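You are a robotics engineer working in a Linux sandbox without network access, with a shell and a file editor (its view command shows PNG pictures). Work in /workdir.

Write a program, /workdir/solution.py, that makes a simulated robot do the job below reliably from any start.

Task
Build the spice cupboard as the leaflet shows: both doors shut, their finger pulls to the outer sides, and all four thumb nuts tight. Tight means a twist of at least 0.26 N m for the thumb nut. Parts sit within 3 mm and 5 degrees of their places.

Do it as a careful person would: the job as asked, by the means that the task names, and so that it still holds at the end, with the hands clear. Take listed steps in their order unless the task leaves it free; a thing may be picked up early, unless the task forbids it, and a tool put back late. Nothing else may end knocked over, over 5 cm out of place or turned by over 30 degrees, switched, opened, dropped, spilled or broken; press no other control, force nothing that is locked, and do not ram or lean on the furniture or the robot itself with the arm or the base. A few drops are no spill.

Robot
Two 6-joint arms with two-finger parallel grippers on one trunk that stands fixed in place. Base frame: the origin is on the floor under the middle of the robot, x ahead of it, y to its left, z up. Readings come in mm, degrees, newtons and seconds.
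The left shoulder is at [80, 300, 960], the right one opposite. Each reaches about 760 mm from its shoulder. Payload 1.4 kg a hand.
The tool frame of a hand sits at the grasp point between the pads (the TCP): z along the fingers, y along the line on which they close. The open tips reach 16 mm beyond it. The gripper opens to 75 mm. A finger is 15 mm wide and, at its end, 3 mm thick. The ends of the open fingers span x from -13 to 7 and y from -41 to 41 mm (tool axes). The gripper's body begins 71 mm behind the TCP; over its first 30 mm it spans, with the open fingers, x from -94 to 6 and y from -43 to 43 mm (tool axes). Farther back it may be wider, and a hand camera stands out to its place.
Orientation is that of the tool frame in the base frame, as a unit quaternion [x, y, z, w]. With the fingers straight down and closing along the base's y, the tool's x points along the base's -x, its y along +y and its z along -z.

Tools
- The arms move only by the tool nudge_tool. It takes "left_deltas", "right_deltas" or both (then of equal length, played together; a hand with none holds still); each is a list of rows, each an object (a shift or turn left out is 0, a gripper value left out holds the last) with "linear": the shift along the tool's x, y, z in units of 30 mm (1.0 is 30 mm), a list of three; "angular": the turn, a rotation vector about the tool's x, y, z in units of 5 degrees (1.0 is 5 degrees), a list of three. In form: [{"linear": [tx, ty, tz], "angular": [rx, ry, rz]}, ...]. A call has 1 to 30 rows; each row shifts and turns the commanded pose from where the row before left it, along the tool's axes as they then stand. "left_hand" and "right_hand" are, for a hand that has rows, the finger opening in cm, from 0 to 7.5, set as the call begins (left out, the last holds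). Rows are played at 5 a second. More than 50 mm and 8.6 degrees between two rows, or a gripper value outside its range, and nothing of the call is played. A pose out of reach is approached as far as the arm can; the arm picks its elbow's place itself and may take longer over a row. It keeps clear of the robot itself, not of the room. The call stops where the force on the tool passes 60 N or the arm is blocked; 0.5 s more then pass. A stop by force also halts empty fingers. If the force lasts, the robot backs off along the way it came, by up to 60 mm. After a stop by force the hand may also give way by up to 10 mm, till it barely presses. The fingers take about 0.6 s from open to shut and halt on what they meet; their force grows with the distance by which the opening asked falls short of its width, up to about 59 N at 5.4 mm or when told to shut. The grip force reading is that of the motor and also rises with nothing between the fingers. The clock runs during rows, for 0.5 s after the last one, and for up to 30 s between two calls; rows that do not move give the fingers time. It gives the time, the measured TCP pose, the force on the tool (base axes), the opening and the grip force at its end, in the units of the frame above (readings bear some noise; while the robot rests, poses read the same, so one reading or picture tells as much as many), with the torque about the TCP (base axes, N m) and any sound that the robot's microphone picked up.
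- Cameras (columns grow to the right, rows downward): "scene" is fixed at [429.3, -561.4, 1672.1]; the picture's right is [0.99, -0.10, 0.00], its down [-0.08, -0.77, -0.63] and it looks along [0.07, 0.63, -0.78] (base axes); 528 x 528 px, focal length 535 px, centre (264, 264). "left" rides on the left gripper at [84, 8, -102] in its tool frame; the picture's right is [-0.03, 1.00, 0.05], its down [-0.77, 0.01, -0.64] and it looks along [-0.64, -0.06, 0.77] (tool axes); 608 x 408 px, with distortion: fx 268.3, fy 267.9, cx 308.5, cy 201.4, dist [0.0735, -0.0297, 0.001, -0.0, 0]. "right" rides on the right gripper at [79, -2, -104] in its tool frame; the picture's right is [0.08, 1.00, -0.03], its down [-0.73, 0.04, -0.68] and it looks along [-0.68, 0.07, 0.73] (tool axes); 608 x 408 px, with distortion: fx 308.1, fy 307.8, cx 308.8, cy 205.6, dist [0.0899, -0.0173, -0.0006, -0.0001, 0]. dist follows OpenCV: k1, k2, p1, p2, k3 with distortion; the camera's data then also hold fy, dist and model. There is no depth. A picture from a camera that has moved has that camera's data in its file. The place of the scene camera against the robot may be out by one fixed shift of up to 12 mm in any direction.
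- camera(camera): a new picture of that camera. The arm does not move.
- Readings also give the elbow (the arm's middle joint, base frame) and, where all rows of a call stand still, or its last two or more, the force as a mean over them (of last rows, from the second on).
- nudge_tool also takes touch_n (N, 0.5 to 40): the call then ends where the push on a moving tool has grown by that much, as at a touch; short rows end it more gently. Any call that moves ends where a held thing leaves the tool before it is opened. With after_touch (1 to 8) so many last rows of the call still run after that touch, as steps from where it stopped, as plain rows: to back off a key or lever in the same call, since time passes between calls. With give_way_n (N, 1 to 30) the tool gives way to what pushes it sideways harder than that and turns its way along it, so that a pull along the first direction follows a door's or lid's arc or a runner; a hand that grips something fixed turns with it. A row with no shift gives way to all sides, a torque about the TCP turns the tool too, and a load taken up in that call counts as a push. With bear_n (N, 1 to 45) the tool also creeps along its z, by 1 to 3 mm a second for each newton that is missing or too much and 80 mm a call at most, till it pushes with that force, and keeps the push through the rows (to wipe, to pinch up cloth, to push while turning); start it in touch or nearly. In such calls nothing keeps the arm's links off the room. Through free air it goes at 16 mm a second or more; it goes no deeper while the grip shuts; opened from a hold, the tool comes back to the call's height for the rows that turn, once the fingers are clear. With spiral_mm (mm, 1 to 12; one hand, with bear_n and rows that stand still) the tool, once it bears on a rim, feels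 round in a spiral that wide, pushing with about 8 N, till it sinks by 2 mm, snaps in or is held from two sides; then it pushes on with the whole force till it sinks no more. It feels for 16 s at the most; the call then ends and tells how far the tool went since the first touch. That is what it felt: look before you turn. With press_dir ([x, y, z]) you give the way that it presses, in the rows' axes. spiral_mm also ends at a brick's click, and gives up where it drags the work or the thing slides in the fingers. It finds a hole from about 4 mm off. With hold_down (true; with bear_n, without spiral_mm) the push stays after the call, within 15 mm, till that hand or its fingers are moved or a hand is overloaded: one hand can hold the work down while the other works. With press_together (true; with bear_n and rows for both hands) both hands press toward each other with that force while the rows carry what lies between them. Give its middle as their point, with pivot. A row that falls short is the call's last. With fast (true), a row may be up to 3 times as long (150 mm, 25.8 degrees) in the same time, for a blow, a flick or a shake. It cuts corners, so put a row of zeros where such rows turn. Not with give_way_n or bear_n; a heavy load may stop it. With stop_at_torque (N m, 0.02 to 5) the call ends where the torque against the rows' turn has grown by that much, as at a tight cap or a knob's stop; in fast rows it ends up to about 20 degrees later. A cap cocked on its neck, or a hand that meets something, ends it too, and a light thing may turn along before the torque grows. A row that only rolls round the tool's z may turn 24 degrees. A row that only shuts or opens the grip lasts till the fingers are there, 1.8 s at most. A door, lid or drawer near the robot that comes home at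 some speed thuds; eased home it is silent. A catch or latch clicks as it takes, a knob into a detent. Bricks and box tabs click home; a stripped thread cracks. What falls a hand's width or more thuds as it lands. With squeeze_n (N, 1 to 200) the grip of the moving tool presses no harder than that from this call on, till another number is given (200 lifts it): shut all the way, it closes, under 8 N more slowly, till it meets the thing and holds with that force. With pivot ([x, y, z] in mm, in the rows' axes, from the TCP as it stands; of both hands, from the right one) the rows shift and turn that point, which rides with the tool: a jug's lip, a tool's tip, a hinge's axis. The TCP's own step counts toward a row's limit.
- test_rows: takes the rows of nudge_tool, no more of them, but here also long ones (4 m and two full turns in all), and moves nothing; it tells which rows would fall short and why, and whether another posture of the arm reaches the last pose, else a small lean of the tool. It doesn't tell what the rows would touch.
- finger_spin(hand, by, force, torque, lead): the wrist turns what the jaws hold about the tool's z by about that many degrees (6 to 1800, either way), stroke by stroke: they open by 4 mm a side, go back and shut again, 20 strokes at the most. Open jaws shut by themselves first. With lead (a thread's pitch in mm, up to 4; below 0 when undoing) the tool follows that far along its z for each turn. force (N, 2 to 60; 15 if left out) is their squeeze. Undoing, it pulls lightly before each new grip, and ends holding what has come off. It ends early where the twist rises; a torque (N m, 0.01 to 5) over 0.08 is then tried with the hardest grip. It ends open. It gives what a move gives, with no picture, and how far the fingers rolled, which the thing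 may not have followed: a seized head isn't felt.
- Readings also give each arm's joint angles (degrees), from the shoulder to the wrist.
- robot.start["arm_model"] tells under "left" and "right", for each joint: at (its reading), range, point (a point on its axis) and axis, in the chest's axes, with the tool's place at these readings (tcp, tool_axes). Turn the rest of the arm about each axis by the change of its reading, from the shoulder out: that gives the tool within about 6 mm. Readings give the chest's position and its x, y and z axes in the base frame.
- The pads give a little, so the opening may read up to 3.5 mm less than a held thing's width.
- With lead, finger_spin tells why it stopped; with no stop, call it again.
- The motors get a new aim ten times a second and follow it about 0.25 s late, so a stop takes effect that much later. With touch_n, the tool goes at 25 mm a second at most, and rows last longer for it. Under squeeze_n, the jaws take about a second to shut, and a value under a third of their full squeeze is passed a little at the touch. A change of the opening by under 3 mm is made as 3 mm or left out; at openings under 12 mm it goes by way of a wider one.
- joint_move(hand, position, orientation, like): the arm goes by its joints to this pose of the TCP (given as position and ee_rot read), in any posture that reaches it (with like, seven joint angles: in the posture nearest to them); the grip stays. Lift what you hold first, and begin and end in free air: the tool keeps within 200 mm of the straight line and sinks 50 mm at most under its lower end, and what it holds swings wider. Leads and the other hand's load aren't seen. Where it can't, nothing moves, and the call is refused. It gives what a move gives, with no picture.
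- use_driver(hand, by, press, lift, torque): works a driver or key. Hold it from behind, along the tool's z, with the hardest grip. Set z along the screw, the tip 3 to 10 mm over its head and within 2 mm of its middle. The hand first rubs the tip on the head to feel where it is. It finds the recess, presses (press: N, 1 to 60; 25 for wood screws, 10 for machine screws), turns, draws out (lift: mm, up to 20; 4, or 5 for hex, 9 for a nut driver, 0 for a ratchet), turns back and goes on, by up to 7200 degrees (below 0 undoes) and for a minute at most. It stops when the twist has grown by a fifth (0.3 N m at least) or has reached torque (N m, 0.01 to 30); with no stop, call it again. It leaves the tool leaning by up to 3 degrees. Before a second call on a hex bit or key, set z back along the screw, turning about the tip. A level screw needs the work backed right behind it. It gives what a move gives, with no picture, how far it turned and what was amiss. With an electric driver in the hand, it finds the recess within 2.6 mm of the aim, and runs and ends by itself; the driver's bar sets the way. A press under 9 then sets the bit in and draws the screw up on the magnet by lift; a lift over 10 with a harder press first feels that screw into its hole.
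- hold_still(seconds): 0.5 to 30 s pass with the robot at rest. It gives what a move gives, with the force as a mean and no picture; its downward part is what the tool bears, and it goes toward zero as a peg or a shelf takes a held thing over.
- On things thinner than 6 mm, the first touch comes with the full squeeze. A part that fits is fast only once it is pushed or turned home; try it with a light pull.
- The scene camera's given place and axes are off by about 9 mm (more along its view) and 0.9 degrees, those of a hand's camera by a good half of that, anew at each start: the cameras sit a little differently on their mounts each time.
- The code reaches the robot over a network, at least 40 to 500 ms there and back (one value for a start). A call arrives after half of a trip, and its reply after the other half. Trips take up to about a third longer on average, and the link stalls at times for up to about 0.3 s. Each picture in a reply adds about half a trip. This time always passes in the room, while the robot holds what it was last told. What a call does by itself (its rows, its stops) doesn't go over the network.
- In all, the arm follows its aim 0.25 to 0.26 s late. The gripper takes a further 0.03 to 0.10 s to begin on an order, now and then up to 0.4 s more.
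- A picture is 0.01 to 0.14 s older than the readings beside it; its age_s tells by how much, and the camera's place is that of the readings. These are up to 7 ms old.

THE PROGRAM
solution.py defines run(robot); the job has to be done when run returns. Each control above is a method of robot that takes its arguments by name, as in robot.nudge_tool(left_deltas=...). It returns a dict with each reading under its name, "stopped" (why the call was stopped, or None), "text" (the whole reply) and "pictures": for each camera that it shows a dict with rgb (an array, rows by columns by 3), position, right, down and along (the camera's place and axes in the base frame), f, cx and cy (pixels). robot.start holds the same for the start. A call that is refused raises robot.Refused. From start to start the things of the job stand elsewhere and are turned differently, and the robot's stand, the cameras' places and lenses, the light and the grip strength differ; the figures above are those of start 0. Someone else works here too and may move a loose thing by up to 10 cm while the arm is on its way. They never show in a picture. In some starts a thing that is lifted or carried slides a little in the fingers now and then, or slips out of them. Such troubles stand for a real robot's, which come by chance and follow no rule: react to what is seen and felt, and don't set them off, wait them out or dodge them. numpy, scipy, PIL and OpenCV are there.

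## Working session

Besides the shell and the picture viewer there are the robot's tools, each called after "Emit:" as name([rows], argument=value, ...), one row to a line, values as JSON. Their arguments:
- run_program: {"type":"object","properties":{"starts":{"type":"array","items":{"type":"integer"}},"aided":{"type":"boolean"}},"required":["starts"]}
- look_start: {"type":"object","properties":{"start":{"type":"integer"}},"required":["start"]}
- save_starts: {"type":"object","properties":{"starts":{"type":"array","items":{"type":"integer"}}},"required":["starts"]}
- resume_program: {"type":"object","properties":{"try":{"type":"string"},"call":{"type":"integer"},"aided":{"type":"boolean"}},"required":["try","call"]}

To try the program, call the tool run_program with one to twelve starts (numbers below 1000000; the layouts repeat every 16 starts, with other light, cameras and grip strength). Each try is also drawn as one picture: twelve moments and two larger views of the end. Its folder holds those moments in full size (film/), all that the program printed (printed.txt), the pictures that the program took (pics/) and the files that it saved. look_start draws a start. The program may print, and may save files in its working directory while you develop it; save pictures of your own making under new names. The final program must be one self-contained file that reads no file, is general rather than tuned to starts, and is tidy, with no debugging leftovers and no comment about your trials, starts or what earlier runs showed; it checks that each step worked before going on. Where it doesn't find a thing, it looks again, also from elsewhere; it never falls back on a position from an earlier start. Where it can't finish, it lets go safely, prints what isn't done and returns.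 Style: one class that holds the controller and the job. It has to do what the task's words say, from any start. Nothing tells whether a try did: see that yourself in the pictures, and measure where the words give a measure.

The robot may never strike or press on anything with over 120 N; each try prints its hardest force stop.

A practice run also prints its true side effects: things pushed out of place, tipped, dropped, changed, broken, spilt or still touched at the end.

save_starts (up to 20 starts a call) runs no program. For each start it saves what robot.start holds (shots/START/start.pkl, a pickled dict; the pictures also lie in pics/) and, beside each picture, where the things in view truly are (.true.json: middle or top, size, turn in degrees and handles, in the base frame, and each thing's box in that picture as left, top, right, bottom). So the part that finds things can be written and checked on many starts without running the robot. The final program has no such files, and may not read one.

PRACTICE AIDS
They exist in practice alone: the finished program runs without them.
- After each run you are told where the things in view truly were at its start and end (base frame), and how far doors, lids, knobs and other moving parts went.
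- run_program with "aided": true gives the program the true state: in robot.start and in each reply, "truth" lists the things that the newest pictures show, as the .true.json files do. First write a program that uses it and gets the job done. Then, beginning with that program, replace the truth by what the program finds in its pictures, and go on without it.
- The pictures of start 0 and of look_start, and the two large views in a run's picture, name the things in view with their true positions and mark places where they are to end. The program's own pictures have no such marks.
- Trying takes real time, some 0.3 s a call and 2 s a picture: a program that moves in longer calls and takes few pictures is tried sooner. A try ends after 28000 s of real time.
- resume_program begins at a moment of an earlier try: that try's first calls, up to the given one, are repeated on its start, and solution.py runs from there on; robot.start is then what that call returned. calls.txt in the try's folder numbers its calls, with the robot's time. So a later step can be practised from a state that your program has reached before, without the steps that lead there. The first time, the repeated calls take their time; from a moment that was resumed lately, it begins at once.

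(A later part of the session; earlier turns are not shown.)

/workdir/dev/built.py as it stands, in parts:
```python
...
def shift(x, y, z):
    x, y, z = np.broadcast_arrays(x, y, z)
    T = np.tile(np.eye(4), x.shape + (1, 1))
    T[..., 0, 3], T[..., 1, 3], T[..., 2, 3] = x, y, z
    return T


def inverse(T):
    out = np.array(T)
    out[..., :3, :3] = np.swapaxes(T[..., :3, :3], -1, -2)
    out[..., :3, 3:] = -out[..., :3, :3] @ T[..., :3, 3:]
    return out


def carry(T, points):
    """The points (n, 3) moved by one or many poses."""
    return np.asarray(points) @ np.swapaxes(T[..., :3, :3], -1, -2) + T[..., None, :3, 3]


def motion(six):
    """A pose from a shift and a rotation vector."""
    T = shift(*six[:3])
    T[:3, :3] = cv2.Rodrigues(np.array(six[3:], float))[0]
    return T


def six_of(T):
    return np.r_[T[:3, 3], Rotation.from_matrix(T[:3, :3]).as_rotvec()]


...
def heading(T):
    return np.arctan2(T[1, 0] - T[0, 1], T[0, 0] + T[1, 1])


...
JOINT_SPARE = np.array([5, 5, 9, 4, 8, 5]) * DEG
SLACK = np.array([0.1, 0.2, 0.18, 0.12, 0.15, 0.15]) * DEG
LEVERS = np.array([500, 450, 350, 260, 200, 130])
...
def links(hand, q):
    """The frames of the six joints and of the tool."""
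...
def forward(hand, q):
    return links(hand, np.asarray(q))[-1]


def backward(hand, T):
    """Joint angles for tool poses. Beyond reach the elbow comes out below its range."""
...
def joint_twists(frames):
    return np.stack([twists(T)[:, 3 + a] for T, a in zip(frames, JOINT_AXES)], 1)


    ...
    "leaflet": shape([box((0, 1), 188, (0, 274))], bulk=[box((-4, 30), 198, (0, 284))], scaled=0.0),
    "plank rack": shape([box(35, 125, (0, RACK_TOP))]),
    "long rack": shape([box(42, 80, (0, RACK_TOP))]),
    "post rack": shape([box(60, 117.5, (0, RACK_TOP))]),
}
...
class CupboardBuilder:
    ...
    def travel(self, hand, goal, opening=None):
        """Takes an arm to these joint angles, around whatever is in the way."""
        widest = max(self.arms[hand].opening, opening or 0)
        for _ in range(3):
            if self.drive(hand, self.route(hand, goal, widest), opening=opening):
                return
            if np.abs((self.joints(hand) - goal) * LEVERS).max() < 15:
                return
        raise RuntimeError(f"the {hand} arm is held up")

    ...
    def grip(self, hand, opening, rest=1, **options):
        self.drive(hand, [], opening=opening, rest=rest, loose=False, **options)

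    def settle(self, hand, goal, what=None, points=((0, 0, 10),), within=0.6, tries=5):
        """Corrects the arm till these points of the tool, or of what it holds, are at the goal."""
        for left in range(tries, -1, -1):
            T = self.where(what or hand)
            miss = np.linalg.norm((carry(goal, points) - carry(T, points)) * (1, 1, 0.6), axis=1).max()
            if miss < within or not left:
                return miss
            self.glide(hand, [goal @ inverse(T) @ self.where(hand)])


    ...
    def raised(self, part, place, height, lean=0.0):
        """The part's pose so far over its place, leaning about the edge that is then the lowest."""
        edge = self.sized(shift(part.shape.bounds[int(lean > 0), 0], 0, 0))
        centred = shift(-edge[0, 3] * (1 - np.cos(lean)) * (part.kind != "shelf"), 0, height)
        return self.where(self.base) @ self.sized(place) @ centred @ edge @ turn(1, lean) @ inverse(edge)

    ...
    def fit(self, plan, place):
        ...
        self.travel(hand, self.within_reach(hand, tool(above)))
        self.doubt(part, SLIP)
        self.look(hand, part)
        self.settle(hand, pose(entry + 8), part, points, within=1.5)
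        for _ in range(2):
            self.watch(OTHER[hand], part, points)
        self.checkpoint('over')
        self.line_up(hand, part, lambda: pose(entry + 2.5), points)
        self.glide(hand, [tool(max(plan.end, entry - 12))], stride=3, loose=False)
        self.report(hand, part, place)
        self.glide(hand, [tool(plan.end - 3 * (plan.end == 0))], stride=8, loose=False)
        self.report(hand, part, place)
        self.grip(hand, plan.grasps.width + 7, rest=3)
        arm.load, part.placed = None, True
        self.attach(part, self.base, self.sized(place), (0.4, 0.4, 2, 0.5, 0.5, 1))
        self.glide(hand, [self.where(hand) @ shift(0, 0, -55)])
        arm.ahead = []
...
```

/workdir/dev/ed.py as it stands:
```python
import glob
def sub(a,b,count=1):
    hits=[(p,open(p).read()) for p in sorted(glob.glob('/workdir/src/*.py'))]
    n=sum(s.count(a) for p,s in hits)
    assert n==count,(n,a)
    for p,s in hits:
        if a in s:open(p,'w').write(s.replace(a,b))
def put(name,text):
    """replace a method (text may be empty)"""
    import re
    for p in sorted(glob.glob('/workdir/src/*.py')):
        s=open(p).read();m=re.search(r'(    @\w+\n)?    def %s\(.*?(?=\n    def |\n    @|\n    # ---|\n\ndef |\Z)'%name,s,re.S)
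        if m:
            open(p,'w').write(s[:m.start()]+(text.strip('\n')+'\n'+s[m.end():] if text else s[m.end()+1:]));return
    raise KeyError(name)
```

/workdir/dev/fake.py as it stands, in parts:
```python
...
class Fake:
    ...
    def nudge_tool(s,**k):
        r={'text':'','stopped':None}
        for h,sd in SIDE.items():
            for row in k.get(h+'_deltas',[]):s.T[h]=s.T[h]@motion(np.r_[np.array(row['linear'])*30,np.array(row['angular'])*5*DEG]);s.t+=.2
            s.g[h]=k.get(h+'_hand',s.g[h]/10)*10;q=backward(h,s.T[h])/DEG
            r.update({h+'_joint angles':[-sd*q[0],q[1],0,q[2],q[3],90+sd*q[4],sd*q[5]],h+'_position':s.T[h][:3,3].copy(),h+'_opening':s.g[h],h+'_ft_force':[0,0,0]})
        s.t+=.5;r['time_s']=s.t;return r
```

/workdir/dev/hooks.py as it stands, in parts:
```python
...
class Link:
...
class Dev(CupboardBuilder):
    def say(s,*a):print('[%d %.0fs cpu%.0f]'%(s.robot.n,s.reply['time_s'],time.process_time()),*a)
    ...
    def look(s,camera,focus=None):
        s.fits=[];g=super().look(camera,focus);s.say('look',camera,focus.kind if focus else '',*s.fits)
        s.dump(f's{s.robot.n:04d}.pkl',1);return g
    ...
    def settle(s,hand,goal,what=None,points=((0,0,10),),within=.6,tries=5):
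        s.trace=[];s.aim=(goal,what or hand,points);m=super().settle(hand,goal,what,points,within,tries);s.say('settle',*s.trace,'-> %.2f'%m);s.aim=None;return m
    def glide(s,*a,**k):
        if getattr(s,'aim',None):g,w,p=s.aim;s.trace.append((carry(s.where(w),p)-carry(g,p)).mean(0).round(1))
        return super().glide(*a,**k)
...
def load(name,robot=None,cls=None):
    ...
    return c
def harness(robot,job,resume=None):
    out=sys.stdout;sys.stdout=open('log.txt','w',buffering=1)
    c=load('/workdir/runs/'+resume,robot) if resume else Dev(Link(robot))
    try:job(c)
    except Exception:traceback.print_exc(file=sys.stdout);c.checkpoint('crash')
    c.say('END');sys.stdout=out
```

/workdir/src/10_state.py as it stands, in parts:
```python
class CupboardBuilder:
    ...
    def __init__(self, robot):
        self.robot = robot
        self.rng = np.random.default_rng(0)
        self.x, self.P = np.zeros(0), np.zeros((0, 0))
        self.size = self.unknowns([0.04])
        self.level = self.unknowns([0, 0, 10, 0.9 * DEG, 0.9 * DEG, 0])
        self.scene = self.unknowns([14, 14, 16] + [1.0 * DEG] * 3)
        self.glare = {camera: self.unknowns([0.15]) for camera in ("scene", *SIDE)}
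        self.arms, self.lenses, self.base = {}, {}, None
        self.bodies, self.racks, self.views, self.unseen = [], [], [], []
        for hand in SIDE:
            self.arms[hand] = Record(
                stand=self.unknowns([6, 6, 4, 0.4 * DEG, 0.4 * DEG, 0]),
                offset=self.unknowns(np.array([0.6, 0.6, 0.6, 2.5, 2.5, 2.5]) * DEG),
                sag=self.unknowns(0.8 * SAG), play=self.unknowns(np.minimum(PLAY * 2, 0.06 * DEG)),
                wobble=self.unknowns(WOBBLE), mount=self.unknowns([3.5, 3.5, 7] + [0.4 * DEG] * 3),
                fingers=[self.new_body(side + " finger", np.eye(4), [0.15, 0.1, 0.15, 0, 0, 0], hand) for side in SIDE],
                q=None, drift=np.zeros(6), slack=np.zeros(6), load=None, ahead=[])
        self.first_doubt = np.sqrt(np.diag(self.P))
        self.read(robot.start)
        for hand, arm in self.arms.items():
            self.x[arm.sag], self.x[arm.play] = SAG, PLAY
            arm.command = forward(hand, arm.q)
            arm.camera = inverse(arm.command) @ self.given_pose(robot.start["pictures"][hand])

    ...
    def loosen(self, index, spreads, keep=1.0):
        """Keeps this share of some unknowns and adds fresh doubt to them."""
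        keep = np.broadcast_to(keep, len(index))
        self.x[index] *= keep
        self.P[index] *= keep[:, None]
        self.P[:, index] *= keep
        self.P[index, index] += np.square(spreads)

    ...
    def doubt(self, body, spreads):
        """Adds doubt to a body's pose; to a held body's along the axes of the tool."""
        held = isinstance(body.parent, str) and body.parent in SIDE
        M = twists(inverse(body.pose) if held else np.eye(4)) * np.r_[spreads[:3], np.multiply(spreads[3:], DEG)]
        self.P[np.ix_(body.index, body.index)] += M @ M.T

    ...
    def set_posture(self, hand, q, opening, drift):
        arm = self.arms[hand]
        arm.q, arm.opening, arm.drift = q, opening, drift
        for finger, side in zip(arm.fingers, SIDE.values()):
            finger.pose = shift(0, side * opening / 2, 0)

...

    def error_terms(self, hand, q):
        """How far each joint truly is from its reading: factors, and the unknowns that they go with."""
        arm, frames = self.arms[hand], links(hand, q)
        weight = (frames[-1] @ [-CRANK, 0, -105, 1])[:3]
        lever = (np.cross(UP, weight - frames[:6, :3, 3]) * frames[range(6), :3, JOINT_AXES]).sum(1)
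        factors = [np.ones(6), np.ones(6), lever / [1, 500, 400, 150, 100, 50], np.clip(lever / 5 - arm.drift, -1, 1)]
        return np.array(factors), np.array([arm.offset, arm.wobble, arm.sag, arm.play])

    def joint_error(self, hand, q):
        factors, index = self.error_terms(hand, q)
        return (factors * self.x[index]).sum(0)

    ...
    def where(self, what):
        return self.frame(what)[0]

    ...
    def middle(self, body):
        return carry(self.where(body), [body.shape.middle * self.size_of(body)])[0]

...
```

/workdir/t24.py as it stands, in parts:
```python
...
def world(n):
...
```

View /workdir/v/a.png

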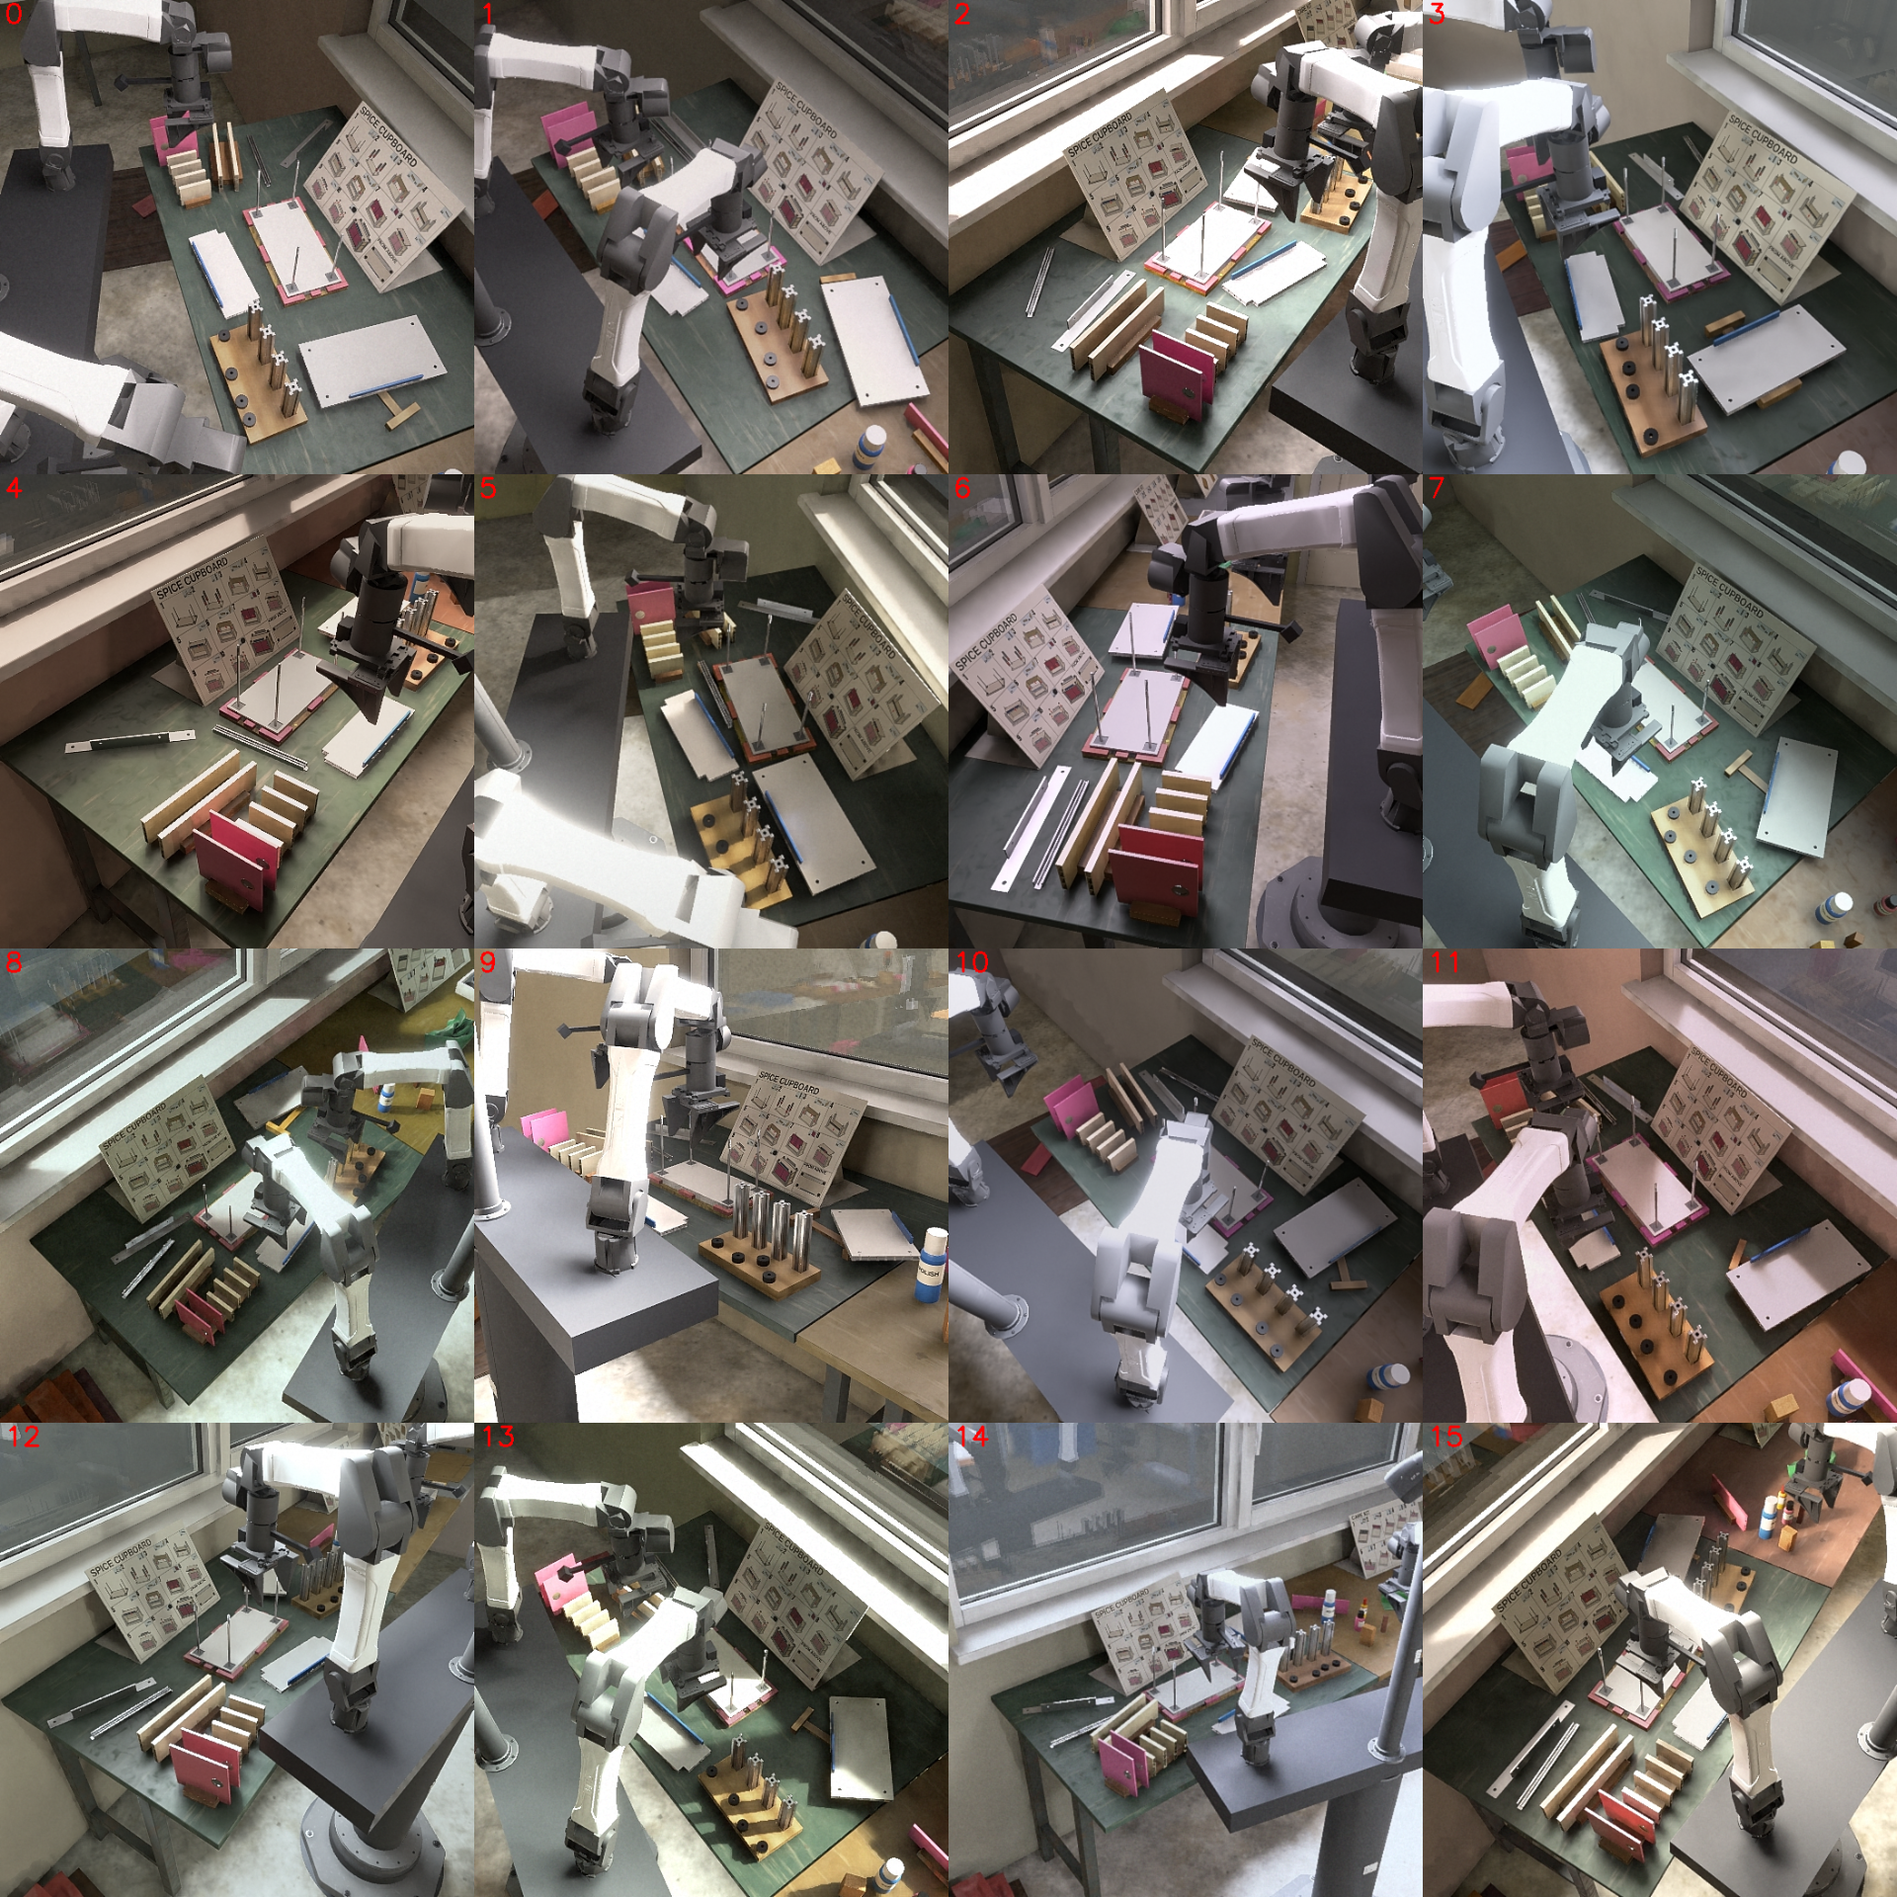

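```bash
cd /workdir && cat > t27.py <<'EOF'
from t24 import *
for n in range(16):
    c=world(n);f=lambda b:'%s(%.0f,%.0f|%.0f)'%(b.kind.replace(' ','')[:5],*c.middle(b)[:2],heading(c.where(b))/DEG)
    print(n,'z%.0f s%.2f'%(c.bench,c.scale),*[f(b) for b in c.bodies+c.racks if b.kind in('base','track','rail','top','shelf','plank rack','long rack','post rack')])
EOF
python t27.py; python - <<'EOF'
import json,glob
for n in range(16):
    d={}
    for f in glob.glob(f'/workdir/shots/{n}/pics/*.true.json'):
        t=json.load(open(f));t=t if isinstance(t,list) else t.get('things',t)
        for o in t:d[o['name']]=o
    if n==0:print([ (k) for k in d]);print(d.get('double track'))
    print(n,[(k[:6],d[k].get('centre'),d[k].get('yaw')) for k in('double track','hanging rail') if k in d])
EOF
```

```text
0 z728 s0.97 base(605,131|13) shelf(433,84|17) top(715,-178|100) rail(720,521|-43) plank(353,416|15) longr(468,449|1) postr(476,-188|16)
1 z723 s1.05 base(516,0|-3) shelf(332,-1|-175) top(606,-425|154) rail(641,335|-1) track(598,333|1) plank(357,358|-5) longr(505,350|163) postr(437,-310|-15)
2 z733 s0.98 base(541,96|6) shelf(371,78|168) top(599,-209|16) rail(596,403|11) track(744,419|36) plank(335,397|9) longr(498,437|7) postr(468,-239|-168)
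3 z717 s0.94 base(534,52|1) shelf(335,4|-10) top(559,-293|-88) rail(640,336|6) track(790,371|170) plank(324,320|-4) longr(474,328|2) postr(344,-249|-4)
4 z720 s0.95 base(576,-30|0) shelf(379,-31|-1) top(585,-396|1) rail(739,284|137) track(528,140|97) plank(385,313|5) longr(508,326|175) postr(412,-334|-3)
5 z737 s1.01 base(481,211|15) shelf(321,130|-155) top(556,-97|20) rail(572,548|69) plank(220,422|14) longr(350,519|28) postr(404,-160|19)
6 z719 s1.04 base(577,21|4) shelf(389,72|-9) top(682,-326|7) rail(661,358|5) plank(406,355|3) longr(528,353|1) postr(435,-263|-5)
7 z729 s1.00 base(573,-19|-6) shelf(376,-48|-178) top(618,-427|-65) rail(779,287|-161) plank(396,302|-7) longr(555,318|165) postr(366,-351|-21)
8 z717 s0.95 base(525,-8|-11) shelf(378,10|-2) top(660,-408|154) rail(692,222|-20) track(643,301|178) plank(413,286|-6) longr(537,295|177) postr(327,-270|1)
9 z730 s0.94 base(491,48|8) shelf(309,40|4) top(615,-352|143) rail(633,405|28) track(521,364|2) plank(275,369|14) longr(403,355|25) postr(363,-290|4)
10 z733 s1.06 base(535,-36|-5) shelf(382,-81|-1) top(651,-362|76) rail(662,273|-11) track(752,257|8) plank(409,293|0) longr(569,321|164) postr(358,-360|-5)
11 z722 s1.06 base(525,165|7) shelf(326,146|-177) top(714,-222|-89) rail(608,513|15) track(934,-308|7) plank(301,487|2) longr(448,508|15) postr(372,-178|4)
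12 z723 s0.97 base(491,166|11) shelf(313,110|-3) top(669,-152|38) rail(558,554|169) track(479,530|179) plank(239,456|20) longr(362,465|7) postr(446,-201|-3)
13 z726 s0.96 base(502,58|11) shelf(306,-37|-161) top(693,-284|-32) rail(671,434|158) plank(260,369|13) longr(417,350|19) postr(403,-288|8)
14 z733 s0.98 base(499,248|14) shelf(318,152|-162) top(679,-66|-75) rail(586,614|168) plank(259,496|26) longr(396,507|31) postr(446,-122|8)
15 z720 s1.06 base(484,77|7) shelf(304,55|3) top(708,-287|-156) rail(562,419|-174) track(496,426|10) plank(265,360|7) longr(393,401|2) postr(482,-220|16)
['double track', 'short plank', 'notched shelf', 'long plank', 'cabinet top', 'sliding door', 'corner post', 'hanging rail']
{'name': 'double track', 'centre': [559.0, 469.0, 739.0], 'size': [218.0, 16.0, 12.0], 'yaw': -82.0, 'tilt': 0, 'foot_top_z': [733.0, 745.0], 'box': [352, 206, 489, 223]}
0 [('double', [559.0, 469.0, 739.0], -82.0), ('hangin', [714.0, 530.0, 747.0], -132.0)]
1 [('double', [600.0, 339.0, 731.0], -90.0), ('hangin', [641.0, 341.0, 739.0], -91.0)]
2 [('double', [738.0, 419.0, 745.0], -53.0), ('hangin', [590.0, 403.0, 753.0], -79.0)]
3 [('double', [783.0, 367.0, 728.0], 80.0), ('hangin', [632.0, 333.0, 736.0], -84.0)]
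4 [('double', [522.0, 139.0, 731.0], -173.0), ('hangin', [732.0, 282.0, 738.0], 47.0)]
5 [('double', [375.0, 255.0, 746.0], -71.0), ('hangin', [583.0, 545.0, 754.0], -21.0)]
6 [('double', [596.0, 362.0, 732.0], -85.0), ('hangin', [653.0, 358.0, 740.0], -85.0)]
7 [('double', [663.0, 329.0, 735.0], -113.0), ('hangin', [785.0, 287.0, 743.0], 109.0)]
8 [('double', [647.0, 297.0, 732.0], -92.0), ('hangin', [697.0, 215.0, 739.0], -111.0)]
9 [('double', [518.0, 365.0, 743.0], -89.0), ('hangin', [634.0, 406.0, 750.0], -62.0)]
10 [('double', [754.0, 257.0, 743.0], -82.0), ('hangin', [664.0, 274.0, 751.0], -101.0)]
11 [('double', [532.0, 524.0, 731.0], -83.0), ('hangin', [606.0, 507.0, 739.0], -74.0)]
12 [('double', [470.0, 527.0, 736.0], -91.0), ('hangin', [549.0, 555.0, 744.0], 79.0)]
13 [('double', [520.0, 395.0, 738.0], -86.0), ('hangin', [668.0, 434.0, 746.0], 68.0)]
14 [('double', [445.0, 610.0, 743.0], -77.0), ('hangin', [578.0, 625.0, 750.0], 79.0)]
15 [('double', [512.0, 427.0, 727.0], -79.0), ('hangin', [575.0, 420.0, 735.0], 96.0)]
```

```bash
cd /workdir && ls runs/012_start62 | head -20; ls runs/012_start62/film; cat runs/012_start62/log.txt | cut -c1-220 | sed -n 30,140p
```

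```text
c0039.pkl
c0065.pkl
c0084.pkl
c0107.pkl
c0140.pkl
c0167.pkl
c0176.pkl
c0197.pkl
c0228.pkl
c0253.pkl
c0286.pkl
calls.txt
film
film.png
log.txt
pics
printed.txt
s0001.pkl
s0003.pkl
s0006.pkl
00_0s.png
01_19s.png
02_44s.png
03_88s.png
04_105s.png
05_130s.png
06_159s.png
07_198s.png
08_237s.png
09_284s.png
10_359s.png
11_403s.png
[39 53s cpu25] locate top 1.03/0.90 [682. -70.  16.]
[39 53s cpu25] locate top 0.74/0.65 [682. -70.  16.]
[39 53s cpu28] locate rail 0.99/0.82 [590. 613.   2.]
[39 53s cpu28] locate rail 0.82/0.72 [586. 596.   2.]
[39 53s cpu31] locate track 0.78/0.57 [460. 599.  -2.]
[39 53s cpu31] locate track 0.48/0.47 [ 959. -177.   -1.]
[39 53s cpu32] locate nut 0.98/0.79 [407. -34.  21.]
[39 53s cpu32] locate nut 0.94/0.75 [ 404. -113.   20.]
[39 53s cpu34] locate nut 0.94/0.75 [ 404. -113.   20.]
[39 53s cpu34] locate nut 0.93/0.72 [ 422. -157.   20.]
[39 53s cpu35] locate nut 0.91/0.72 [ 422. -157.   20.]
[39 53s cpu35] locate nut 0.81/0.67 [ 426. -201.   20.]
[39 53s cpu37] locate nut 0.79/0.67 [ 425. -201.   20.]
[39 53s cpu37] locate nut 0.30/0.17 [ 532. -108.   21.]
[39 53s cpu37] CHECKPOINT survey
[39 53s cpu37] PLAN post left 0.30973380975755044 46 0.0 0.0 0.0
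[41 88s cpu37] look left post 1.00/209 0.86/5592 0.91/1171
[43 90s cpu37] settle [-10.4   0.   15.1] [-0.4 -2.7  0.9] -> 1.19
[44 90s cpu37] look left post 1.00/209 0.83/5854 0.84/1180
[49 96s cpu37] settle [-20.4  -3.3  39.6] [-0.4  0.9 -0.9] [ 2.1 -1.1  2.9] [-2.   1.  -3.9] [ 0.9 -0.1  1.1] -> 0.80
[50 96s cpu38] look left post 1.00/209 0.77/5638 0.86/1677
[55 102s cpu38] settle [ 0.2  1.7 -1. ] [ 0.7 -0.8  1.8] [-0.9  0.2 -3. ] [-0.6  0.5 -3.1] [ 0.6 -0.8  1.5] -> 0.99
[56 103s cpu38] gripped 22.6 23.48993725779633 [ 0.44  0.    1.38  0.    0.   -0.  ]
[58 105s cpu38] look left post 0.78/5517 0.87/1307
[60 109s cpu38] look left post 0.91/750 0.86/1313
[61 110s cpu38] settle [-0.5 -0.1 16.3] -> 1.26
[63 117s cpu39] look right post 0.96/212 0.87/3342 0.96/985
[63 117s cpu39] watch [0.63 0.41 0.25] [0.19 0.4  0.12] moved [-0.29 -0.25 -0.5 ] [-0.24 -0.27 -0.5 ]
[65 121s cpu39] look right post 1.00/213 0.93/464 0.80/1066
[65 121s cpu39] watch [0.19 0.4  0.12] [0.18 0.21 0.12] moved [0.06 0.68 0.11] [0.06 0.63 0.11]
[65 121s cpu39] CHECKPOINT over
[70 126s cpu39] settle [-0.1  0.7  3.1] [ 0.3 -0.7 -0.4] [ 1.4 -1.7  3.2] [-0.8  0.5 -0.3] [-0.8  0.1 -2.6] -> 2.49
[71 126s cpu39] look left post 0.91/873 0.77/1580
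[72 126s cpu39] look right post 0.96/213 0.96/464 0.82/1002
[72 126s cpu39] settle -> 3.24
[77 132s cpu40] settle [ 2.  -1.3  3.5] [-1.1  0.2 -1.6] [ 0.7 -0.5  1.1] [ 1.1 -1.8  1.9] [-1.  -0.  -3.5] -> 1.19
[78 132s cpu40] look left post 0.90/891 0.86/1580
[79 132s cpu40] look right post 1.00/213 0.96/464 0.79/1059
[79 132s cpu40] settle -> 0.33
[80 135s cpu40] REPORT post [ -0.16   0.47 150.21   0.08   0.12   0.08] F [2.2, 0.1, 1.0] open 22.6
[81 140s cpu40] REPORT post [-0.37  0.39  0.14 -0.08  0.13  0.11] F [-0.1, -0.9, -0.1] open 22.6
[84 144s cpu40] look right post 1.00/213 0.75/344 0.73/957
[84 144s cpu40] REPORT post [-0.03  0.47  0.39  0.11  0.3   0.  ] F [0.9, 1.5, -0.1] open 30.7
[84 144s cpu40] CHECKPOINT done
[84 144s cpu40] PLAN post left 1.009866391363869 44 0.0 0.0 0.0
[87 155s cpu40] look left post 1.00/209 0.85/4501 0.94/1422
[89 157s cpu40] settle [-11.2   1.   11.8] [-2.2 -2.1 -0.1] -> 1.00
[90 157s cpu41] look left post 1.00/209 0.83/4508 0.87/1172
[95 164s cpu41] settle [-33.7  -5.6  29. ] [1.3 0.6 0.9] [ 1.2 -0.8 -0.2] [-0.3  1.4 -2.1] [ 0.9 -0.9  3. ] -> 0.41
[96 164s cpu41] look left post 1.00/209 0.76/5028 0.78/1843
[97 165s cpu41] settle [-0.2  1.8  0.6] -> 0.21
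[98 166s cpu41] gripped 22.6 23.50735217837915 [-0.06 -0.    0.2  -0.    0.    0.  ]
[100 168s cpu41] look left post 0.82/5091 0.84/1251
[102 171s cpu41] look left post 0.00/0X 0.70/1454
[103 172s cpu41] settle [-0.3 -1.5 15.5] -> 0.58
[105 178s cpu42] look right post 0.81/213 0.86/4579 0.97/1141
[105 178s cpu42] watch [1.47 0.86 0.34] [0.24 0.68 0.12] moved [-2.03 -0.87  0.83] [-2.08 -0.82  0.83]
[107 182s cpu43] look right post 0.93/213 0.81/584 0.97/823
[107 182s cpu43] watch [0.24 0.68 0.12] [0.13 0.28 0.1 ] moved [-0.13  2.07 -0.02] [-0.12  1.97 -0.02]
[107 182s cpu43] CHECKPOINT over
[112 188s cpu43] settle [-2.   0.2  6.5] [-0.3 -0.4 -0.4] [ 1.  -0.4  4.1] [ 0.2 -1.5  1.1] [ 0.6  0.1 -0.9] -> 1.11
[113 188s cpu43] look left post 1.00/72 0.65/1426
[114 188s cpu43] look right post 0.88/213 0.81/583 0.96/859
[114 188s cpu43] settle -> 1.03
[119 193s cpu43] settle [ 0.3 -0.   1.6] [-0.3 -0.4  0.2] [-0.  -0.6 -1.7] [ 0.1  0.5 -0.7] [ 0.1 -0.6  1.7] -> 1.30
[120 193s cpu43] look left post 1.00/95 0.76/1631
[121 193s cpu43] look right post 0.88/213 0.81/575 0.96/863
[121 193s cpu43] settle -> 1.22
[126 199s cpu43] settle [ 0.2  0.3 -1.9] [-0.6 -0.6  1.5] [-0.4  0.7 -3.7] [ 1.5 -0.7  3.1] [ 1.4 -0.7  2.5] -> 3.68
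[127 199s cpu43] look left post 1.00/147 0.80/1633
[128 199s cpu44] look right post 0.96/213 0.82/575 0.97/880
[128 199s cpu44] settle -> 3.46
[133 204s cpu44] settle [-2.3  1.  -3.6] [ 1.5 -1.3  1.4] [-1.1  0.8 -1. ] [-0.1 -0.1  0.8] [ 0.5 -0.5  0.7] -> 3.36
[134 204s cpu44] look left post 1.00/143 0.80/1635
[135 204s cpu44] look right post 0.96/213 0.79/575 0.93/879
[135 204s cpu44] settle -> 3.50
[136 206s cpu44] REPORT post [  1.07   0.07 151.57   0.04  -0.14  -0.02] F [0.4, -0.1, -0.2] open 22.6
[137 212s cpu44] REPORT post [ 1.55  0.48  1.98  0.28  0.12 -0.06] F [-5.1, 1.8, 3.3] open 22.6
[140 216s cpu44] look right post 1.00/213 0.78/348 0.90/779
[140 216s cpu44] REPORT post [ 0.03  0.36  0.73 -0.39  0.58  0.12] F [0.6, 0.0, -0.2] open 30.7
[140 216s cpu44] CHECKPOINT done
[140 216s cpu44] PLAN post left 1.775059744667544 63 0.0 0.0 0.0
[143 223s cpu44] look left post 0.97/209 0.83/2963 0.78/1034
[145 226s cpu44] settle [-16.5  -3.8   9. ] [-0.9 -0.6  2.3] -> 1.03
[146 226s cpu44] look left post 1.00/208 0.90/2832 0.80/1524
[151 232s cpu44] settle [-37.5  -3.9  21.3] [0.5 0.5 0.6] [ 0.2 -1.7  1.2] [-0.1 -0.6  1.9] [-0.6  2.9 -7.5] -> 4.11
[152 232s cpu45] look left post 1.00/208 0.86/2228 0.46/1497
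[157 237s cpu45] settle [ 2.4 -2.3  3.1] [ 1.3  3.1 -4. ] [ 0.8  1.7 -1.8] [-0.2 -1.8  2.9] [ 0.7 -0.6  4. ] -> 3.00
[158 238s cpu45] gripped 22.6 23.51271895719728 [-4.03 -0.   -1.97  0.    0.    0.  ]
[160 240s cpu45] look left post 0.83/2651 0.68/1747
[162 245s cpu45] look left post 0.87/504 0.65/1721
[163 247s cpu45] settle [ 4.2 -2.6 12.9] -> 0.91
[165 253s cpu46] look right post 0.89/213 0.91/1307 0.84/711
[165 253s cpu46] watch [0.86 0.34 0.29] [0.17 0.3  0.13] moved [-3.8   0.02  2.72] [-2.13 -0.08  2.66]
[167 258s cpu47] look right post 0.97/213 0.92/2536 0.79/1296
[167 258s cpu47] watch [0.17 0.3  0.13] [0.13 0.2  0.1 ] moved [ 0.23 -0.08 -0.28] [ 0.05 -0.08 -0.27]
[167 258s cpu47] CHECKPOINT over
[169 261s cpu47] settle [-2.7  0.1  8.1] [-1.5  0.3 -1.5] -> 0.31
[170 261s cpu47] look left post 0.90/382 0.68/1580
[171 261s cpu47] look right post 0.97/213 0.91/2395 0.78/1272
[171 261s cpu47] settle -> 0.12
[172 264s cpu47] REPORT post [ -0.08  -0.2  150.27   0.05   0.03  -0.03] F [-0.2, -0.3, -0.1] open 22.6
[173 269s cpu47] REPORT post [ 0.83 -0.53 -0.1  -0.04 -0.03 -0.26] F [-6.0, -1.0, 8.7] open 22.6
[176 272s cpu48] look right post 0.75/213 0.80/1389 0.72/886
[176 272s cpu48] REPORT post [ 0.2   0.22 -0.07 -0.31  0.08  0.37] F [1.5, 0.4, -0.9] open 30.7
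[176 272s cpu48] CHECKPOINT done
[176 272s cpu48] PLAN post right 0.8914160025430626 43 0.0 0.0 0.0
[178 278s cpu48] look right post 1.00/231 0.94/1069 0.81/861
[180 280s cpu48] settle [-15.1  -0.7   4.5] [-1.4 -0.5 -0. ] -> 1.21
[181 280s cpu48] look right post 1.00/231 0.95/851 0.77/940
[182 282s cpu48] settle [-38.   -2.2  23.5] -> 0.71
```

```bash
cd /workdir && python - <<'EOF'
import sys;sys.path.insert(0,'dev')
from ed import *
sub("SLACK = np.array([0.1, 0.2, 0.18, 0.12, 0.15, 0.15]) * DEG","SHAKE = np.outer(np.linspace(1, 0, 12) * (-1) ** np.arange(12), [0.35, 0.5, -0.5, 0.4, 0.4, 0.4]) * DEG")
sub("drift=np.zeros(6), slack=np.zeros(6), load","drift=np.zeros(6), load")
put('read','''
    def read(self, reply, shaken=None):
        """Takes in a reply's readings."""
        self.reply = reply
        for hand, arm in self.arms.items():
            j, side = reply[hand + "_joint angles"], SIDE[hand]
            q = np.array([-side * j[0], j[1], j[3], j[4], side * (j[5] - 90), side * j[6]]) * DEG
            frames, tool = links(hand, q), shift(*reply[hand + "_position"])
            tool[:3, :3] = Rotation.from_quat(reply[hand + "_ee_rot"]).as_matrix()
            weight = np.repeat([1 / 200, 0.7], 3)
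            J = weight[:, None] * joint_twists(inverse(frames[-1]) @ frames)
            q += J.T @ np.linalg.solve(J @ J.T + np.eye(6), weight * six_of(inverse(frames[-1]) @ tool))
            if arm.q is not None and (hand == shaken or np.abs(q - arm.q).max() > 0.12 * DEG):
                moved = np.abs(q - arm.q) / DEG + 2 * (hand == shaken)
                arm.drift = np.clip(arm.drift + (q - arm.q) / (0.4 * DEG), -1, 1) * (hand != shaken)
                keep = np.exp(-moved / 10 - moved.max() / 40)
                self.loosen(arm.wobble, WOBBLE * np.sqrt(1 - keep ** 2), keep)
            self.set_posture(hand, q, reply[hand + "_opening"], arm.drift)
''')
put('drive','''
    def drive(self, hand, path, stride=40.0, opening=None, rest=0, shake=False, **options):
        """Follows true joint angles. A fading shake at the end frees the joints of their friction."""
        arm = self.arms[hand]
        poses, last = [arm.command], backward(hand, arm.command)
        for q in path:
            aim = q - self.joint_error(hand, q, play=False)
            for n in itertools.count(1):
                T = np.r_[poses[-1:], forward(hand, np.linspace(last, aim, n + 1)[1:])]
                steps = inverse(T[:-1]) @ T[1:]
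                turned = Rotation.from_matrix(steps[:, :3, :3]).magnitude().max()
                if np.linalg.norm(steps[:, :3, 3], axis=1).max() < stride and turned < 8.3 * DEG or n > 200:
                    break
            poses += list(T[1:])
            last = aim
        poses += list(forward(hand, last + SHAKE)) if shake else poses[-1:] * rest
        if opening is not None:
            options[hand + "_hand"] = float(np.clip(opening, 0, 75)) / 10
        for first in range(0, len(poses) - 1, 30):
            part = poses[first:first + 31]
            steps = [six_of(inverse(a) @ b) for a, b in zip(part, part[1:])]
            rows = [{"linear": (s[:3] / 30).tolist(), "angular": (s[3:] / (5 * DEG)).tolist()} for s in steps]
            self.read(self.robot.nudge_tool(**{hand + "_deltas": rows}, **options), hand if shake else None)
            arm.command = part[-1]
            if self.reply["stopped"] or any("out of reach" in key for key in self.reply):
                self.anchor(hand)
                return False
        return True

    def anchor(self, hand, share=1.0):
        """Counts the next move from where the arm has got to."""
        arm = self.arms[hand]
        arm.command = arm.command @ motion(share * six_of(inverse(arm.command) @ forward(hand, arm.q)))
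''')
put('joint_error','''
    def joint_error(self, hand, q, play=True):
        factors, index = self.error_terms(hand, q, play)
        return (factors * self.x[index]).sum(0)
''')
sub("def error_terms(self, hand, q):","def error_terms(self, hand, q, play=True):")
sub("lever / 5 - arm.drift,","lever / 5 - play * arm.drift,")
sub("""        for _ in range(3):
            if self.drive(hand, self.route""","""        for _ in range(3):
            self.anchor(hand)
            if self.drive(hand, self.route""")
sub("rest=rest, loose=False, ","rest=rest, ")
sub(", loose=False)",")",2)
sub("""            self.glide(hand, [goal @ inverse(T) @ self.where(hand)])
""","""            self.glide(hand, [goal @ inverse(T) @ self.where(hand)], shake=True)
            self.anchor(hand, 1.0 if miss > 5 else 0.6)
""")
s=open('dev/hooks.py').read()
s=s.replace('''def harness(robot,job,resume=None):
    out=sys.stdout;sys.stdout=open('log.txt','w',buffering=1)
    c=load('/workdir/runs/'+resume,robot) if resume else Dev(Link(robot))
''','''def harness(robot,job,*resume):
    out=sys.stdout;sys.stdout=open('log.txt','w',buffering=1)
    if robot.start['time_s']>1:
        cs=[load(glob.glob('/workdir/runs/'+r.replace('_','_start').replace(':','*/c')+'.pkl')[0],robot) for r in resume]
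        d=[abs(c.reply['time_s']-robot.start['time_s'])+sum(np.abs(np.subtract(c.reply[h+'_position'],robot.start[h+'_position'])).sum() for h in SIDE) for c in cs]
        c=cs[np.argmin(d)];del cs;print('RESUME',resume[np.argmin(d)],min(d));c.read(robot.start)
    else:c=Dev(Link(robot))
''')
open('dev/hooks.py','w').write(s)
EOF
grep -n CHECKPOINT runs/012_start6*/log.txt
cat > solution.py <<'EOF'
import sys;sys.path.insert(0,'/workdir/dev')
from hooks import *
def job(c):
    plan,place=c.job;hand,part=plan.hand,plan.part;fit=FITS[part.kind];rng=np.random.default_rng(2)
    entry,points=(fit.entry-place[2,3])*c.scale,np.multiply(fit.points,c.scale)
    c.dump=lambda *a:0
    def off():return (carry(inverse(c.raised(part,place,entry))@c.where(part),points)-points).ravel()
    for i in range(16):
        r=.5+2.5*i/15;a=rng.uniform(0,7);D=shift(r*np.cos(a),r*np.sin(a),0)
        pose=lambda h:c.raised(part,place,h)@D
        tool=lambda h:pose(h)@inverse(c.where(part))@c.where(hand)
        c.settle(hand,pose(entry+4),part,points,within=.5,tries=3);a0=off()
        c.look(hand,part);c.look(OTHER[hand],part);a1=off()
        c.glide(hand,[tool(entry-6)],stride=2.5);a2=off()
        c.glide(hand,[tool(entry-6)],shake=True);a3=off()
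        c.doubt(part,np.multiply(SLIP,.2))
        c.look(hand,part);c.look(OTHER[hand],part);a4=off()
        n=3 if part.kind=='post' else 6
        c.say('TRY',D[:2,3],a0[:n],a1[:n],'down',a2[:n],'shake',a3[:n],a4[:n],c.reply[hand+'_ft_force'])
        c.glide(hand,[tool(entry+6)],stride=5)
def run(robot):harness(robot,job,'012_62:0107','012_62:0253')
EOF
```

```text
runs/012_start61/log.txt:43:[39 51s cpu34] CHECKPOINT survey
runs/012_start61/log.txt:59:[62 117s cpu37] CHECKPOINT over
runs/012_start61/log.txt:80:[95 150s cpu38] CHECKPOINT done
runs/012_start61/log.txt:96:[119 184s cpu41] CHECKPOINT over
runs/012_start61/log.txt:117:[152 217s cpu42] CHECKPOINT done
runs/012_start61/log.txt:133:[170 246s cpu45] CHECKPOINT over
runs/012_start61/log.txt:147:[186 265s cpu46] CHECKPOINT done
runs/012_start61/log.txt:163:[207 292s cpu49] CHECKPOINT over
runs/012_start61/log.txt:184:[240 325s cpu50] CHECKPOINT done
runs/012_start61/log.txt:200:[263 354s cpu53] CHECKPOINT over
runs/012_start61/log.txt:221:[296 386s cpu55] CHECKPOINT done
runs/012_start62/log.txt:44:[39 53s cpu37] CHECKPOINT survey
runs/012_start62/log.txt:60:[65 121s cpu39] CHECKPOINT over
runs/012_start62/log.txt:73:[84 144s cpu40] CHECKPOINT done
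runs/012_start62/log.txt:89:[107 182s cpu43] CHECKPOINT over
runs/012_start62/log.txt:110:[140 216s cpu44] CHECKPOINT done
runs/012_start62/log.txt:126:[167 258s cpu47] CHECKPOINT over
runs/012_start62/log.txt:135:[176 272s cpu48] CHECKPOINT done
runs/012_start62/log.txt:151:[197 302s cpu50] CHECKPOINT over
runs/012_start62/log.txt:172:[228 335s cpu52] CHECKPOINT done
runs/012_start62/log.txt:188:[253 370s cpu55] CHECKPOINT over
runs/012_start62/log.txt:209:[286 403s cpu57] CHECKPOINT done
```

Emit:
resume_program(try="012_start62", call=107)

```text
start 62: the program ran to its end; ended at 442 s after 157 calls; force stops 0; side effects: sc post2 is still touched; picture: runs/014_start62/film.png
truly, at the start (base frame, mm): double track middle [445.0, 610.0, 743.0], turned -77.0 degrees; short plank middle [242.0, 521.0, 773.0], turned -153.0 degrees; short plank middle [261.0, 484.0, 773.0], turned 26.0 degrees; short plank middle [279.0, 447.0, 773.0], turned -153.0 degrees; notched shelf middle [315.0, 158.0, 749.0], turned 109.0 degrees; short plank middle [298.0, 411.0, 773.0], turned -153.0 degrees; long plank middle [369.0, 504.0, 773.0], turned 121.0 degrees; long plank middle [406.0, 526.0, 773.0], turned 121.0 degrees; cabinet top middle [679.0, -56.0, 764.0], turned -164.0 degrees; sliding door middle [204.0, 597.0, 806.0], turned 27.0 degrees; sliding door middle [222.0, 560.0, 806.0], turned 27.0 degrees; corner post middle [467.0, -25.0, 810.0], turned 98.0 degrees; hanging rail middle [578.0, 625.0, 750.0], turned 79.0 degrees; corner post middle [475.0, -82.0, 810.0], turned 98.0 degrees; corner post middle [483.0, -138.0, 810.0], turned 98.0 degrees; corner post middle [491.0, -194.0, 810.0], turned 98.0 degrees
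truly, at the end (base frame, mm): double track middle [445.0, 610.0, 743.0], turned -77.0 degrees; short plank middle [242.0, 521.0, 773.0], turned -153.0 degrees; short plank middle [261.0, 484.0, 773.0], turned 26.0 degrees; short plank middle [279.0, 447.0, 773.0], turned -153.0 degrees; notched shelf middle [315.0, 158.0, 749.0], turned 109.0 degrees; short plank middle [298.0, 411.0, 773.0], turned -153.0 degrees; long plank middle [369.0, 504.0, 773.0], turned 121.0 degrees; long plank middle [406.0, 526.0, 773.0], turned 121.0 degrees; cabinet top middle [679.0, -56.0, 764.0], turned -164.0 degrees; sliding door middle [204.0, 597.0, 806.0], turned 27.0 degrees; sliding door middle [222.0, 560.0, 806.0], turned 27.0 degrees; corner post middle [513.0, 382.0, 827.0], turned 103.0 degrees; corner post middle [570.0, 151.0, 996.0], turned 103.0 degrees; corner post middle [483.0, -138.0, 810.0], turned 98.0 degrees; corner post middle [491.0, -194.0, 810.0], turned 98.0 degrees; thumb nut middle [403.0, -25.0, 764.0], turned -93.0 degrees
```

Emit:
resume_program(try="012_start62", call=253)

```text
start 62: the program ran to its end; ended at 628 s after 156 calls; force stops 0; side effects: sc back2 is still touched; picture: runs/015_start62/film.png
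truly, at the start (base frame, mm): double track middle [445.0, 610.0, 743.0], turned -77.0 degrees; short plank middle [242.0, 521.0, 773.0], turned -153.0 degrees; short plank middle [261.0, 484.0, 773.0], turned 26.0 degrees; short plank middle [279.0, 447.0, 773.0], turned -153.0 degrees; notched shelf middle [315.0, 158.0, 749.0], turned 109.0 degrees; short plank middle [298.0, 411.0, 773.0], turned -153.0 degrees; long plank middle [369.0, 504.0, 773.0], turned 121.0 degrees; long plank middle [406.0, 526.0, 773.0], turned 121.0 degrees; cabinet top middle [679.0, -56.0, 764.0], turned -164.0 degrees; sliding door middle [204.0, 597.0, 806.0], turned 27.0 degrees; sliding door middle [222.0, 560.0, 806.0], turned 27.0 degrees; corner post middle [467.0, -25.0, 810.0], turned 98.0 degrees; hanging rail middle [578.0, 625.0, 750.0], turned 79.0 degrees; corner post middle [475.0, -82.0, 810.0], turned 98.0 degrees; corner post middle [483.0, -138.0, 810.0], turned 98.0 degrees; corner post middle [491.0, -194.0, 810.0], turned 98.0 degrees
truly, at the end (base frame, mm): double track middle [445.0, 610.0, 743.0], turned -77.0 degrees; short plank middle [242.0, 521.0, 773.0], turned -153.0 degrees; short plank middle [261.0, 484.0, 773.0], turned 26.0 degrees; short plank middle [279.0, 447.0, 773.0], turned -153.0 degrees; notched shelf middle [315.0, 158.0, 749.0], turned 109.0 degrees; short plank middle [298.0, 411.0, 773.0], turned -153.0 degrees; long plank middle [369.0, 504.0, 773.0], turned 121.0 degrees; long plank middle [543.0, 264.0, 931.0], turned 104.0 degrees; cabinet top middle [679.0, -56.0, 764.0], turned -164.0 degrees; sliding door middle [204.0, 597.0, 806.0], turned 27.0 degrees; sliding door middle [222.0, 560.0, 806.0], turned 27.0 degrees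; corner post middle [513.0, 382.0, 827.0], turned 103.0 degrees; hanging rail middle [578.0, 625.0, 750.0], turned 79.0 degrees; corner post middle [572.0, 155.0, 827.0], turned 106.0 degrees; corner post middle [419.0, 358.0, 827.0], turned 105.0 degrees; corner post middle [478.0, 145.0, 830.0], turned 105.0 degrees
```

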